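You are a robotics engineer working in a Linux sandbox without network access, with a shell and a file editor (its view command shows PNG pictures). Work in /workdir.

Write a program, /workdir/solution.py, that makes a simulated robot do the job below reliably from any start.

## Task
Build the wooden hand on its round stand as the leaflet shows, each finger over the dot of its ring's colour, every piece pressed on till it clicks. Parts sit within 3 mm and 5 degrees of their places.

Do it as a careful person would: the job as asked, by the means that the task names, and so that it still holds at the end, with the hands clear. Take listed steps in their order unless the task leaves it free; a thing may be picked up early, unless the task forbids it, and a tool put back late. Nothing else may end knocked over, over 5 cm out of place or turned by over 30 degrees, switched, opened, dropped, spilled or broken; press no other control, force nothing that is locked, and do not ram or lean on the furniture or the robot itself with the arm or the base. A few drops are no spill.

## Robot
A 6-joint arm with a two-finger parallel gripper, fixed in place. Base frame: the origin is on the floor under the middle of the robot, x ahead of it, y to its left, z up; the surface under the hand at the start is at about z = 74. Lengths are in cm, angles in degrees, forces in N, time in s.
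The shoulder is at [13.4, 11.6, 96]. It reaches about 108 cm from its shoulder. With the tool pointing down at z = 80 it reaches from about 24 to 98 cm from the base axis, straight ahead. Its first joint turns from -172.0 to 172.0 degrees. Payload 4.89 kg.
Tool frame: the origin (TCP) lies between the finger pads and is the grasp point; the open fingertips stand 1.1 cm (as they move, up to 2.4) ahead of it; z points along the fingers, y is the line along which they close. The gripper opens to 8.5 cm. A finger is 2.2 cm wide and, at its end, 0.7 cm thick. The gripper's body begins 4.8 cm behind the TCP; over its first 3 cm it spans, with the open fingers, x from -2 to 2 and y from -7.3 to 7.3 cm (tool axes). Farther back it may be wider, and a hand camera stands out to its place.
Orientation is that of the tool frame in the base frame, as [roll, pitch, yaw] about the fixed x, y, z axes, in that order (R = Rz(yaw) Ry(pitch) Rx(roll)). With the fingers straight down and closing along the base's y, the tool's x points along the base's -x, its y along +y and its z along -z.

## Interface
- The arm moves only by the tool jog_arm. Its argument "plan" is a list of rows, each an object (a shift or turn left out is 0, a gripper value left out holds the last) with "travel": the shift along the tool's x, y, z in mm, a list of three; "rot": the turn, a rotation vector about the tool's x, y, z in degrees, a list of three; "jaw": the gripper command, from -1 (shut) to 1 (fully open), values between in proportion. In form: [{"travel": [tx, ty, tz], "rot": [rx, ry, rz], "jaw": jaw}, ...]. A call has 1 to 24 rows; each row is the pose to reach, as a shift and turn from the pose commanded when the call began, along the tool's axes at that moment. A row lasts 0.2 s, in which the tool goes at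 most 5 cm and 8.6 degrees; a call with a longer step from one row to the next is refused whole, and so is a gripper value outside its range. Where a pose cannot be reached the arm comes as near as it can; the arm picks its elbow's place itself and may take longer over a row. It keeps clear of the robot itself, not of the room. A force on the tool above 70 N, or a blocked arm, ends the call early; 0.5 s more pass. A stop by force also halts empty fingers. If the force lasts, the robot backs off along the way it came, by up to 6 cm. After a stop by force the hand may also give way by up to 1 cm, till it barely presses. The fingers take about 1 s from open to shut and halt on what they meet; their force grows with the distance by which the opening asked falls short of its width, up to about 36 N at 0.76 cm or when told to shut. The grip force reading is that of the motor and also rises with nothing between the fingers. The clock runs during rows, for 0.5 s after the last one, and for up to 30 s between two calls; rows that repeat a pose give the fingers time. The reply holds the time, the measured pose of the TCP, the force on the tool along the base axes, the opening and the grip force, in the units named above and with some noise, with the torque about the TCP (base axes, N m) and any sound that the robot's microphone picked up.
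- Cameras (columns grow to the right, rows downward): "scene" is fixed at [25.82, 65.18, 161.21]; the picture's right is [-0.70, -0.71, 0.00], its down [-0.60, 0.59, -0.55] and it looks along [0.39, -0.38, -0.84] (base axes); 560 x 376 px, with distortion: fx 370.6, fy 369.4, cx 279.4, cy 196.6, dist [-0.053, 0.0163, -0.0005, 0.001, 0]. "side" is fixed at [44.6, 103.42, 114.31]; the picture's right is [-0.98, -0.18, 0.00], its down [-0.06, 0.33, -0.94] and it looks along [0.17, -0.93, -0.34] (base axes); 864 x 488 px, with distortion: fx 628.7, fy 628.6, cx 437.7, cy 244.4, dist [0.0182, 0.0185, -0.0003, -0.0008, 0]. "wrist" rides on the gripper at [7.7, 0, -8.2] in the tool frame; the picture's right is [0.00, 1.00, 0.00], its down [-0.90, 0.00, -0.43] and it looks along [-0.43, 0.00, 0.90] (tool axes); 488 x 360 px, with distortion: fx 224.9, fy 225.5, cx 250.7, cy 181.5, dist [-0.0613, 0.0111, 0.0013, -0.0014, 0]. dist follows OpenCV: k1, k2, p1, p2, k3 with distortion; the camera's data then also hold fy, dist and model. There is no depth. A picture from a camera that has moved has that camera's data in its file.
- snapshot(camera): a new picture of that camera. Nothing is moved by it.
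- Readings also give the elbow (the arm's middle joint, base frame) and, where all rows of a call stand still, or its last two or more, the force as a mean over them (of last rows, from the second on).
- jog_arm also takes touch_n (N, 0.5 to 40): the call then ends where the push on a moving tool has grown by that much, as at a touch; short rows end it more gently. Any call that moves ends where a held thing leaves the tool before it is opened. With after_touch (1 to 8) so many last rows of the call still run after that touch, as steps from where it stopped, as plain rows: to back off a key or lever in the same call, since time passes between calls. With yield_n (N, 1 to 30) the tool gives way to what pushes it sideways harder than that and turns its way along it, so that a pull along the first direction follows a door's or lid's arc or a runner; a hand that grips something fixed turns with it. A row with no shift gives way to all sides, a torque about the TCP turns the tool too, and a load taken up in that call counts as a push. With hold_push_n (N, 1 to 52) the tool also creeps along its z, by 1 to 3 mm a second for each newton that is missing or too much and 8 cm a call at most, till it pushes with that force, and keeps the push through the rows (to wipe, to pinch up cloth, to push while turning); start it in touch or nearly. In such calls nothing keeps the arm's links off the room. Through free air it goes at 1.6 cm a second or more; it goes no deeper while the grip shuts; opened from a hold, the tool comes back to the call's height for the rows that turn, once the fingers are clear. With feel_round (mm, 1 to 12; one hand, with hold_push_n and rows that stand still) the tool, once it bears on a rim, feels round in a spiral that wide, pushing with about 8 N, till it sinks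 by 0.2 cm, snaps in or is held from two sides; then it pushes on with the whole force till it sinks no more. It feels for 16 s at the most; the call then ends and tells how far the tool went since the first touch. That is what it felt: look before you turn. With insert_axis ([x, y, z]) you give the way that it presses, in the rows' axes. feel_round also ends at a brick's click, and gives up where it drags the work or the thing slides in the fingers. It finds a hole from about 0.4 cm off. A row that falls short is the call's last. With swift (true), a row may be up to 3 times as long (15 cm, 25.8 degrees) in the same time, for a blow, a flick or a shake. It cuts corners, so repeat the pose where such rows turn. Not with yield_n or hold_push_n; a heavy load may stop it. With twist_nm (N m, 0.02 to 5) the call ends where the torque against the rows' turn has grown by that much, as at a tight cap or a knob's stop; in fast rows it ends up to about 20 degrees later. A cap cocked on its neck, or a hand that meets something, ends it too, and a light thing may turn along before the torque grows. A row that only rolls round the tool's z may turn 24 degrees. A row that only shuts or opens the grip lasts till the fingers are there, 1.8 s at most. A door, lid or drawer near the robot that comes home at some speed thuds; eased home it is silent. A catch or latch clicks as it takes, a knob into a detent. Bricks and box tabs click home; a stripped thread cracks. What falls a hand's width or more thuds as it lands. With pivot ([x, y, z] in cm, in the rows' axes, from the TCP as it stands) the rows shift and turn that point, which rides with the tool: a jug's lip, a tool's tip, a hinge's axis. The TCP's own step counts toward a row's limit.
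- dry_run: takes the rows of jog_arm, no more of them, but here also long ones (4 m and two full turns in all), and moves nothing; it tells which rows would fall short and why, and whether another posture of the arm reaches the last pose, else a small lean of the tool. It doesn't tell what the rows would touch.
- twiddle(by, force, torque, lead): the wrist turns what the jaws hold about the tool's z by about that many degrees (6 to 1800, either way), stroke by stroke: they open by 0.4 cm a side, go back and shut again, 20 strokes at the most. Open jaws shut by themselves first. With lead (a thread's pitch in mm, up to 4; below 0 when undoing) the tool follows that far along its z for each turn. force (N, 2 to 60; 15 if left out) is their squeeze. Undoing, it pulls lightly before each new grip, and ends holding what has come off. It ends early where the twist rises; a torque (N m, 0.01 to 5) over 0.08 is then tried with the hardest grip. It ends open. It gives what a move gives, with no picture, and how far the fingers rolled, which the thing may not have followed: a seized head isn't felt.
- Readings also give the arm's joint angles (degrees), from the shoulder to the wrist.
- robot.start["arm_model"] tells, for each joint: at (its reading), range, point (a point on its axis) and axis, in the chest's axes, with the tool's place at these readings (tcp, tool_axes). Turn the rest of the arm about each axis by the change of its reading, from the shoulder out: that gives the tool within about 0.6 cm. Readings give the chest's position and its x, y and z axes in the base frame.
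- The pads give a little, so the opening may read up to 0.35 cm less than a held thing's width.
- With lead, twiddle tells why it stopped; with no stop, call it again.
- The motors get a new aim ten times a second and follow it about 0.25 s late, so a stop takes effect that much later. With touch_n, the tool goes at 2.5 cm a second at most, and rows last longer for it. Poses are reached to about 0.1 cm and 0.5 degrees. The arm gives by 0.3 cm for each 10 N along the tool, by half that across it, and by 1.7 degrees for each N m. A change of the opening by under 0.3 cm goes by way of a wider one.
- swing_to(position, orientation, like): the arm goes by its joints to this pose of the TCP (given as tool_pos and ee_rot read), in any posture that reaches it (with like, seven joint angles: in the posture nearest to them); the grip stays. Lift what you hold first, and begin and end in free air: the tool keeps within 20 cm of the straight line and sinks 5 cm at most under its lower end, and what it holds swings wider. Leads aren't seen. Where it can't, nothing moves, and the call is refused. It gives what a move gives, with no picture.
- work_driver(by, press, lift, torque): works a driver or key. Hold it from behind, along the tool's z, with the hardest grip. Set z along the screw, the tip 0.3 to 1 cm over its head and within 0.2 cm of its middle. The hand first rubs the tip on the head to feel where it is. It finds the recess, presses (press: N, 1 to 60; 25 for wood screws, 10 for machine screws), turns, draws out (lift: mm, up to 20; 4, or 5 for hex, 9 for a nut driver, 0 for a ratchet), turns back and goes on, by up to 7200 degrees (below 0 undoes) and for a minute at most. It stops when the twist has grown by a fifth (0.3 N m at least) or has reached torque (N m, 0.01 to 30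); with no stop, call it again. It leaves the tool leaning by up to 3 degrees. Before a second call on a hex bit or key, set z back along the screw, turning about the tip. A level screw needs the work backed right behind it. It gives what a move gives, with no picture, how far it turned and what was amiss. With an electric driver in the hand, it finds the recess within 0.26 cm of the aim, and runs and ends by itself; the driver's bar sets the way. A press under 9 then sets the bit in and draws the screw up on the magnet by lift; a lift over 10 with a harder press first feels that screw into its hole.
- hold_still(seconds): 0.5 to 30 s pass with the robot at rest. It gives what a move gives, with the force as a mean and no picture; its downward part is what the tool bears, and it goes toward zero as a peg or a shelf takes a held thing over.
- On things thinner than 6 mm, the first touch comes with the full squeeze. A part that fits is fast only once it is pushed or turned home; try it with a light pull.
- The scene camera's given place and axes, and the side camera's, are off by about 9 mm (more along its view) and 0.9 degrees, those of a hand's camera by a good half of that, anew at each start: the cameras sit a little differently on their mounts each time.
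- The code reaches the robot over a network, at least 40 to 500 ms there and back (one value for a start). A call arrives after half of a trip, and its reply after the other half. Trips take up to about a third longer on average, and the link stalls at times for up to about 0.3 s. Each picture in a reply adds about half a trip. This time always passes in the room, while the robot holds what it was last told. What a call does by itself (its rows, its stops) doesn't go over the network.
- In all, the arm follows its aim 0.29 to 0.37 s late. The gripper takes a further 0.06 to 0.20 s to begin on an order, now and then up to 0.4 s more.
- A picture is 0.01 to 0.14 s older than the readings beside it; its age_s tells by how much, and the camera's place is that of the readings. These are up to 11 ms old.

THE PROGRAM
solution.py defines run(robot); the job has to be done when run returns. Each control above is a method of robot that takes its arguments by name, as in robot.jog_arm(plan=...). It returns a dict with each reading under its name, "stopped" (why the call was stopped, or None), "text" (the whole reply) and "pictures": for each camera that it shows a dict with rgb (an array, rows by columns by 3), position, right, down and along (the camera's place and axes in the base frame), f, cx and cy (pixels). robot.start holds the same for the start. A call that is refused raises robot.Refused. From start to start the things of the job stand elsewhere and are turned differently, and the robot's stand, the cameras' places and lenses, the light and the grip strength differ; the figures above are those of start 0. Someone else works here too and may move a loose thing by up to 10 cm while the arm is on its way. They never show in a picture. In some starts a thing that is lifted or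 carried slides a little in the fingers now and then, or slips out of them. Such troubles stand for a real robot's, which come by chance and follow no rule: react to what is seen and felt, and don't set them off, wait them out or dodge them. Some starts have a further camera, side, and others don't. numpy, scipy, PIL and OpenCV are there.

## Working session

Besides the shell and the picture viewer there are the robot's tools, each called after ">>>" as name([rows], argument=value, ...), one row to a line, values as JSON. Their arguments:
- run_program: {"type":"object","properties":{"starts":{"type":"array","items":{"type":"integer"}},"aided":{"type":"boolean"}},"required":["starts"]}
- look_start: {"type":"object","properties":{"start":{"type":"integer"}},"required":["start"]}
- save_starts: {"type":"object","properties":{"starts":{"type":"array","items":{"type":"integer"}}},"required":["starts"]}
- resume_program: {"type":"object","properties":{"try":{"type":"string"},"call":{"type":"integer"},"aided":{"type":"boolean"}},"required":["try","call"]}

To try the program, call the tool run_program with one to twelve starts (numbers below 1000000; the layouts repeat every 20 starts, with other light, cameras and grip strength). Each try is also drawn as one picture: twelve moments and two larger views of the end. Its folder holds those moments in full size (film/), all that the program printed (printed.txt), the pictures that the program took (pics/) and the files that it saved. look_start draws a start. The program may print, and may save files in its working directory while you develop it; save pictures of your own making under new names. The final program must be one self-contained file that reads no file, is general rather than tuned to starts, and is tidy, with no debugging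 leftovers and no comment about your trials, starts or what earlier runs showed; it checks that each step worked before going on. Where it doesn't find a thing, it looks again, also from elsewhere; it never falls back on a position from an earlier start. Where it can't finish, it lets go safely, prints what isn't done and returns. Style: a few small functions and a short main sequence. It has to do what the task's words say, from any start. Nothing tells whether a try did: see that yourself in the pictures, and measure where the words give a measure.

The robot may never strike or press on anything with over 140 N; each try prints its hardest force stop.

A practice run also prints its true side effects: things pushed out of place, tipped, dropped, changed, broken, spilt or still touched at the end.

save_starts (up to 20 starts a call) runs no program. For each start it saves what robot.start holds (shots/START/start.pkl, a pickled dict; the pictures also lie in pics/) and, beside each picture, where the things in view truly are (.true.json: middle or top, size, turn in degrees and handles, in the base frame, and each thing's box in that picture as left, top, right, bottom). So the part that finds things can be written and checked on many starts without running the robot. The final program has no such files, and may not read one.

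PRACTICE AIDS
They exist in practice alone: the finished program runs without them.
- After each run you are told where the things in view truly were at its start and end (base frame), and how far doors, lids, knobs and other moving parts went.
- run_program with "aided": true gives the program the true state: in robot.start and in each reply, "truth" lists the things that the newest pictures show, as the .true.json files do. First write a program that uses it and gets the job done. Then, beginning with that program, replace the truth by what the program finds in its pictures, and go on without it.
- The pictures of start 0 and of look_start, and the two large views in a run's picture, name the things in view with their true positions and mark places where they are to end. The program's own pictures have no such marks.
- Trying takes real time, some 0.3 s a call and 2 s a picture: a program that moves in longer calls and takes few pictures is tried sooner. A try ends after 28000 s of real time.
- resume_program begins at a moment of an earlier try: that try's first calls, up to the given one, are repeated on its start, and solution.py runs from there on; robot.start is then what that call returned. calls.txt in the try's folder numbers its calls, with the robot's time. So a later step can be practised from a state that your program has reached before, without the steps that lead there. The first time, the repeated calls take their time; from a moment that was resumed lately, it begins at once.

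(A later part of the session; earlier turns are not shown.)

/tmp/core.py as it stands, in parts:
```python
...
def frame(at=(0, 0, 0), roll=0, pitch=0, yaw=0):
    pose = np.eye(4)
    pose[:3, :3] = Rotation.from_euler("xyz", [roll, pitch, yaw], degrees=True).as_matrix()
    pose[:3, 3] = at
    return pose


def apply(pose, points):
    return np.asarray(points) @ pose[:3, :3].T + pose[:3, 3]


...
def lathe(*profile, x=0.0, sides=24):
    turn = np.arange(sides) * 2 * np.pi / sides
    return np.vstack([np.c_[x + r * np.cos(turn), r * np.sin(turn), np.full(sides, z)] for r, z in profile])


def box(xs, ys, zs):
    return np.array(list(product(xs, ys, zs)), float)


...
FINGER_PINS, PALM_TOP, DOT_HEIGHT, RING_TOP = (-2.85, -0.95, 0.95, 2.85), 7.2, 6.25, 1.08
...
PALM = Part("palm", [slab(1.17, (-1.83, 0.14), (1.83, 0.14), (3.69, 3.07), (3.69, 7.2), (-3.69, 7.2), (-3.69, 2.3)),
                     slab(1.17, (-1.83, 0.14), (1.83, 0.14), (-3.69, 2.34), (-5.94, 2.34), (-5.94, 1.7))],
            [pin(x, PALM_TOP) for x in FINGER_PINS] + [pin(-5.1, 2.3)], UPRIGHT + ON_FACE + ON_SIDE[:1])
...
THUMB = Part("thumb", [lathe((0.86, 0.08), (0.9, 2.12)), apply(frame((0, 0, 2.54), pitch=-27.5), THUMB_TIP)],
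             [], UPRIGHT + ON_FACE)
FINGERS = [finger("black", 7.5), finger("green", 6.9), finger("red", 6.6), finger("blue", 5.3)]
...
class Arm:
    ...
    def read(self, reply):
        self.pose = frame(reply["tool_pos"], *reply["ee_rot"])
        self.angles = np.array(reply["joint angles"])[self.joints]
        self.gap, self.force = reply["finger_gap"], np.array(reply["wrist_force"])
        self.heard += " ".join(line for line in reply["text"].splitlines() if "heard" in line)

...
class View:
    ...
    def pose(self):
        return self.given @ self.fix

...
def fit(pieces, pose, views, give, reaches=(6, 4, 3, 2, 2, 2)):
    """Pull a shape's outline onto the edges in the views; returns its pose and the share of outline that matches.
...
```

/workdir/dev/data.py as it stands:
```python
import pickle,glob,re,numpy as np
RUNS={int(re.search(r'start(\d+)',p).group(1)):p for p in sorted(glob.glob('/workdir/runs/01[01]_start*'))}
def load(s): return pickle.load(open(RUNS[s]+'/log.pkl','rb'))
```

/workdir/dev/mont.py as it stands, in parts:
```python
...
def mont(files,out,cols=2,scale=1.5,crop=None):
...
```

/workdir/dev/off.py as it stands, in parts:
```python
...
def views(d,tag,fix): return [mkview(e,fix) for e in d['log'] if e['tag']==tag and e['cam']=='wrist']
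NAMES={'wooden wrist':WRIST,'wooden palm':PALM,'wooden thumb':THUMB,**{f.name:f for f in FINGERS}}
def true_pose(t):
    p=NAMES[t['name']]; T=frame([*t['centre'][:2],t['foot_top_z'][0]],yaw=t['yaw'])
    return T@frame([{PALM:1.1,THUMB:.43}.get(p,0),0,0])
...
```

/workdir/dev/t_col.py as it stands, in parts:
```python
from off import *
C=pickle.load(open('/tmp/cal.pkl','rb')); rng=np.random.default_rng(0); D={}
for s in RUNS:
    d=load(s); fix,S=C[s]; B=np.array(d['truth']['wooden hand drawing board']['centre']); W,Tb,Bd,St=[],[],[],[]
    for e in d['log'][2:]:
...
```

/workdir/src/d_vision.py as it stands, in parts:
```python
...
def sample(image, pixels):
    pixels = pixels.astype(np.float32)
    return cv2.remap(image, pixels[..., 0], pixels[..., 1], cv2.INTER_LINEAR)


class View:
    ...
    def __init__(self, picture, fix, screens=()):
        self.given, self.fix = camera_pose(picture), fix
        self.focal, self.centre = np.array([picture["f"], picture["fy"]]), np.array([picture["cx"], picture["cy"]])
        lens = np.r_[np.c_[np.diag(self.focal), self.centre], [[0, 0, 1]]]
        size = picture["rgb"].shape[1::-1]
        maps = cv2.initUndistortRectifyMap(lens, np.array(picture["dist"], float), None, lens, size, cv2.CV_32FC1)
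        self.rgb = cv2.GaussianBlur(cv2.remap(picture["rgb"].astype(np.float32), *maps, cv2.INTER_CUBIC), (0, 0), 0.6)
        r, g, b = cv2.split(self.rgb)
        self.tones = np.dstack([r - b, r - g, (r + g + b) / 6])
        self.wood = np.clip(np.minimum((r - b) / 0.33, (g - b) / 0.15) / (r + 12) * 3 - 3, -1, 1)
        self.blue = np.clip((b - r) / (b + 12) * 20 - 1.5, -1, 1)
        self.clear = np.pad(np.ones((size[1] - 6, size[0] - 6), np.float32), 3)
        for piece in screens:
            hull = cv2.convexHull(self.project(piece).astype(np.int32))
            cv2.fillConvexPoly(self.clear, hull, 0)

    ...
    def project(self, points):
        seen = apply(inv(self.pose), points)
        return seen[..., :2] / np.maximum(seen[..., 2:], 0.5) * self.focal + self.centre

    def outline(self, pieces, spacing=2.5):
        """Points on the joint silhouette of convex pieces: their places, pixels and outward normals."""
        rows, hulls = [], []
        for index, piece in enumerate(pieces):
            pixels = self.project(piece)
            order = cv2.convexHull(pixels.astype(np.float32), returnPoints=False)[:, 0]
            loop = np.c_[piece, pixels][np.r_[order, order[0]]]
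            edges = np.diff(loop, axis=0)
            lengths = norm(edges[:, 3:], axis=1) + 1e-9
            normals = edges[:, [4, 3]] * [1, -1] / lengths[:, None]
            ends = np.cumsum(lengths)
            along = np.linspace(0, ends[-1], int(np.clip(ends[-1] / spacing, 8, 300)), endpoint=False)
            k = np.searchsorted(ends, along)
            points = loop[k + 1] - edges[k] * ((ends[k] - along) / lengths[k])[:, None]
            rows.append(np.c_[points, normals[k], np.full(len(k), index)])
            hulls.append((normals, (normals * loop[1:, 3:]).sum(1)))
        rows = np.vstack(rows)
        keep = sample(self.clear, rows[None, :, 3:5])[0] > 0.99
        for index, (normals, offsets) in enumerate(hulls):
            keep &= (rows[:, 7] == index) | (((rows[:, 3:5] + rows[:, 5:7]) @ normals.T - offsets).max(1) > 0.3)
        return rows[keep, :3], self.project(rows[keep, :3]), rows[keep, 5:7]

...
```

View /workdir/v/a.png

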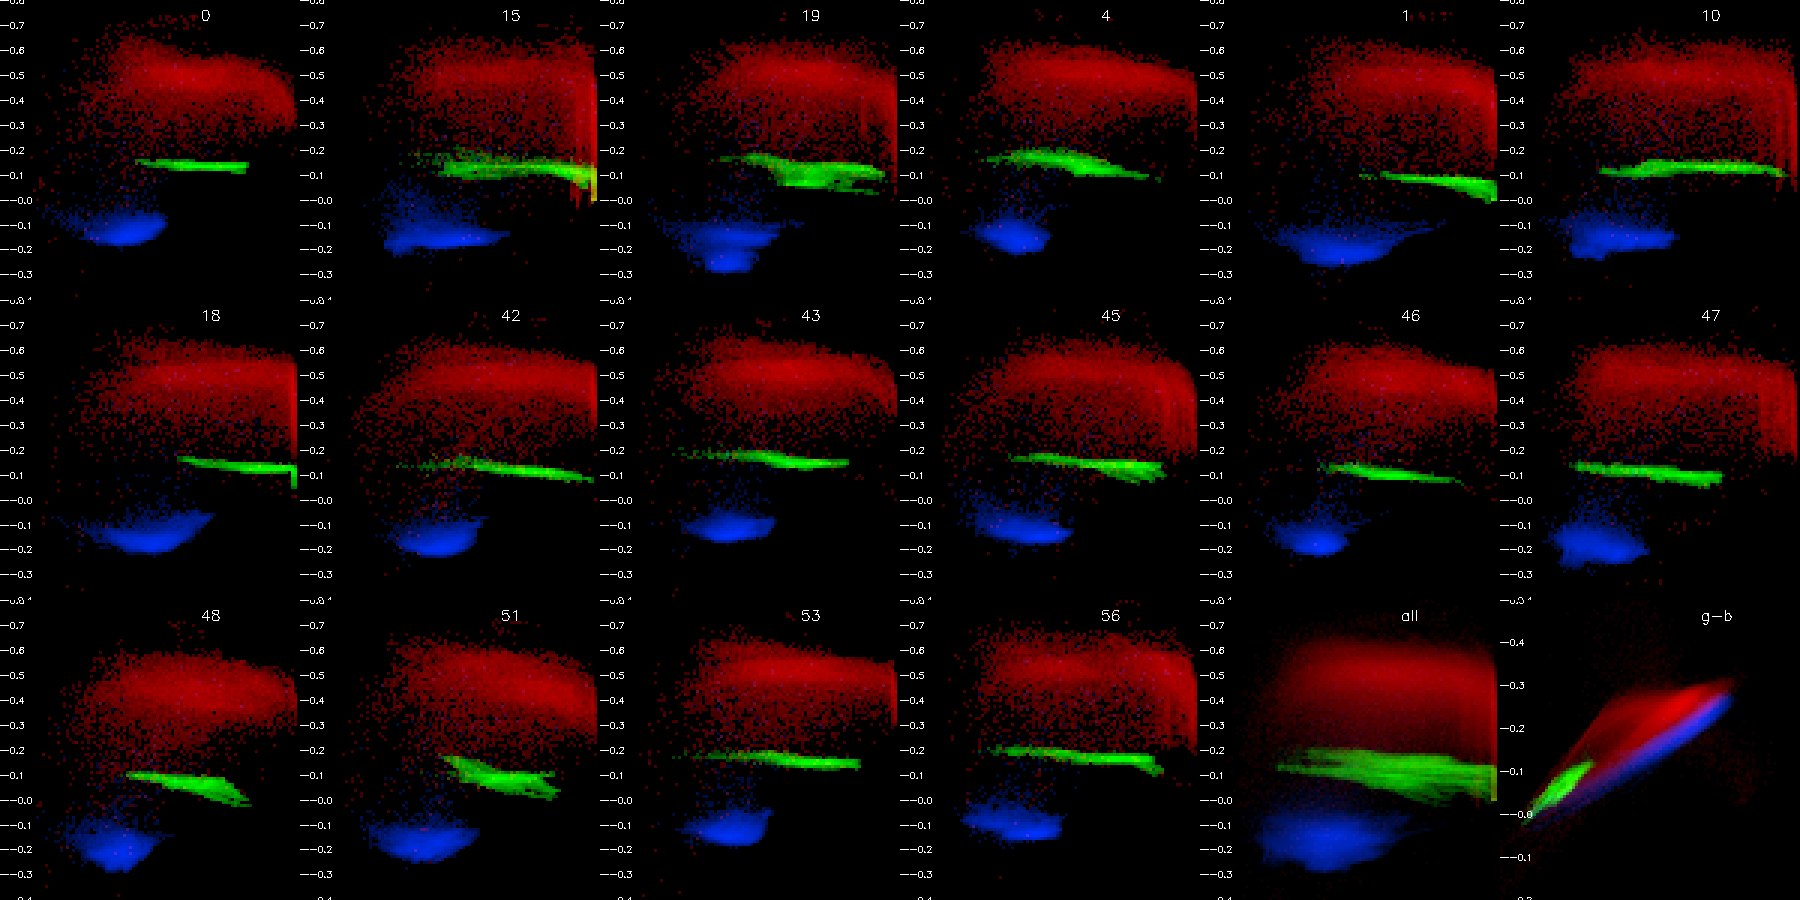

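```bash
cd /workdir; python3 - <<'EOF'
s=open('src/d_vision.py').read()
a=s.index('        self.wood = '); b=s.index('        self.clear = ')
s=s[:a]+'''        self.warmth = (r - b) / (r + 12)
        glare = np.clip((r - 220) / 20, 0, 1)
        tan = np.minimum(self.warmth, 2.8 * (g - b) / (r + 12))
        self.wood = np.clip((tan - 0.29 + 0.09 * glare) / 0.08, 0.9 * glare - 1, 1)
'''+s[b:]
s=s.replace('''    def outline(self''','''    def read(self, image, points):
        """The image's values at a grid of points in space; NaN where they are hidden or out of the picture."""
        pixels = self.project(points)
        return np.where(sample(self.clear, pixels) > 0.99, sample(image, pixels), np.nan)

    def outline(self''')
open('src/d_vision.py','w').write(s)
EOF
cd dev; cat > t_carve.py <<'EOF'
from off import *
C=pickle.load(open('/tmp/cal.pkl','rb')); ims=[]
for s in RUNS:
    d=load(s); fix,S=C[s]; B=frame([*d['truth']['wooden hand drawing board']['centre'][:2],74.0])
    vs=views(d,'over',fix)+views(d,'survey',fix); t=time.time()
    ticks=np.arange(-42,20,.4),np.arange(-48,48,.4),np.arange(.3,11,.4)
    G=apply(B,box(*ticks)).reshape(len(ticks[0]),-1,3)
    W=np.array([v.read(v.wood,G) for v in vs]); pos=np.nansum(W.clip(0,1),0); neg=np.nansum((-W).clip(0,1),0)
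    V=((pos>=2)&(neg<.25*pos)).reshape([len(t) for t in ticks]); n=np.isfinite(W).sum(0).reshape(V.shape)[...,3]
    H=(V*ticks[2]).max(2); im=cv2.applyColorMap((H*24).astype(np.uint8),cv2.COLORMAP_JET); im[H==0]=(n[H==0,None]*12)
    im=cv2.resize(im,None,fx=2,fy=2,interpolation=0)
    for nm in NAMES:
        c=(np.array(d['truth'][nm]['centre'][:2])-B[:2,3]-[-42,-48])/.2; cv2.circle(im,(int(c[1]),int(c[0])),1,(255,255,255),-1)
    cv2.putText(im,str(s),(5,20),0,.7,(255,255,255)); ims.append(im)
print(time.time()-t); mont(ims,'v/a.png',4,1)
EOF
python3 t_carve.py
```

```text
1.1137514114379883
```

View /workdir/v/a.png

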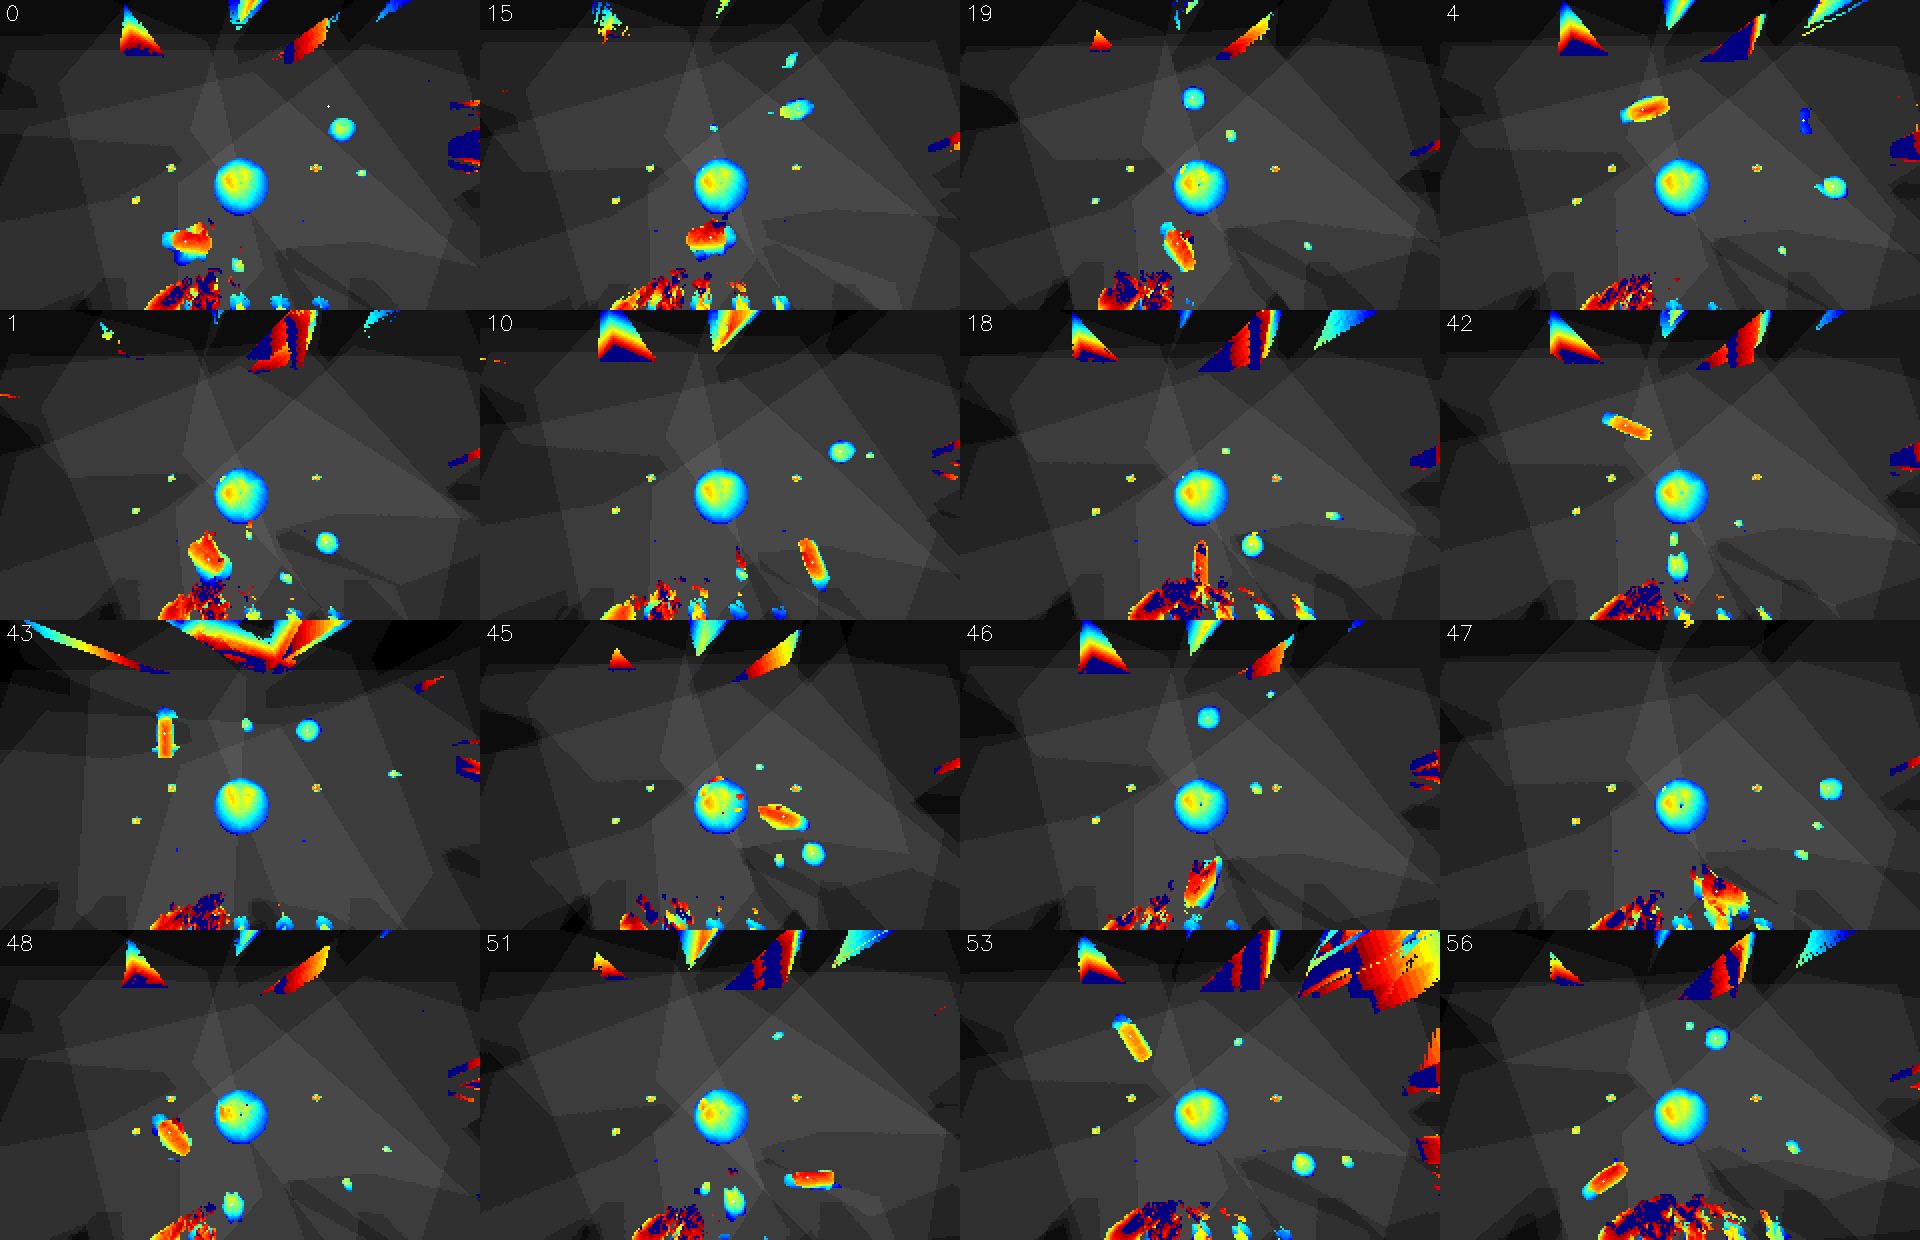

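```bash
cd /workdir/dev; cat > t_ring.py <<'EOF'
from off import *
C=pickle.load(open('/tmp/cal.pkl','rb'))
def col(vs,T,pts,nrm):
    out=[]
    for v in vs:
        P=apply(T,pts); to=v.pose[:3,3]-P; f=((nrm@T[:3,:3].T)*to).sum(1)/norm(to,axis=1)
        uv=v.project(P)[None]; ok=(f>.3)&(sample(v.clear,uv)[0]>.99); out.append(sample(v.rgb,uv)[0][ok])
    return np.vstack(out)
im=np.zeros((600,1800,3),np.uint8); cols={'black':(200,200,200),'red':(0,0,255),'green':(0,255,0),'blue':(255,100,0),'wood':(0,200,255)}
def put(k,c,n):
    r,g,b=np.log(c+10); cv2.circle(im,(int(k*600+300+(r-g)*200),int(300-(b-g)*200)),3,cols[n],-1)
for k in range(3):
    for t in np.arange(-1,1.1,.2):
        cv2.line(im,(int(k*600+300+t*200),0),(int(k*600+300+t*200),600),(50,50,50) if abs(t)>.01 else (120,120,120)); cv2.line(im,(k*600,int(300+t*200)),(k*600+590,int(300+t*200)),(50,50,50) if abs(t)>.01 else (120,120,120))
for s in RUNS:
    d=load(s); fix,S=C[s]; sv=views(d,'over',fix)+views(d,'survey',fix); st=views(d,'stand',fix)
    for f in FINGERS+[THUMB]:
        n=f.name if f.colour else 'wooden thumb'; t=d['truth'][n]
        if t['tilt']>5: continue
        ring=lathe((.8,.5),(.8,.65)); nr=ring*[1,1,0]/.8
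        for k,vs in enumerate((sv,views(d,n,fix) or st)):
            T,m=fit(f.wood,true_pose(t),vs,[.5,.5,.2,1,1,1]); put(k,np.median(col(vs,T,ring,nr),0),f.colour or 'wood')
    vs=views(d,'wooden palm',fix); T,m=fit(PALM.wood,true_pose(d['truth']['wooden palm']),vs,[.5,.5,.2,1,1,1])
    for x,n in zip(FINGER_PINS,('red','black','green','blue')):
        pts=box((x-.1,x+.1),(-1.2,1.2),(6.15,6.35)); put(2,np.median(col(vs,T,pts,pts*[0,1/1.2,0]),0),n)
cv2.imwrite('v/a.png',im)
EOF
python3 t_ring.py
```

```text
(no output)
```

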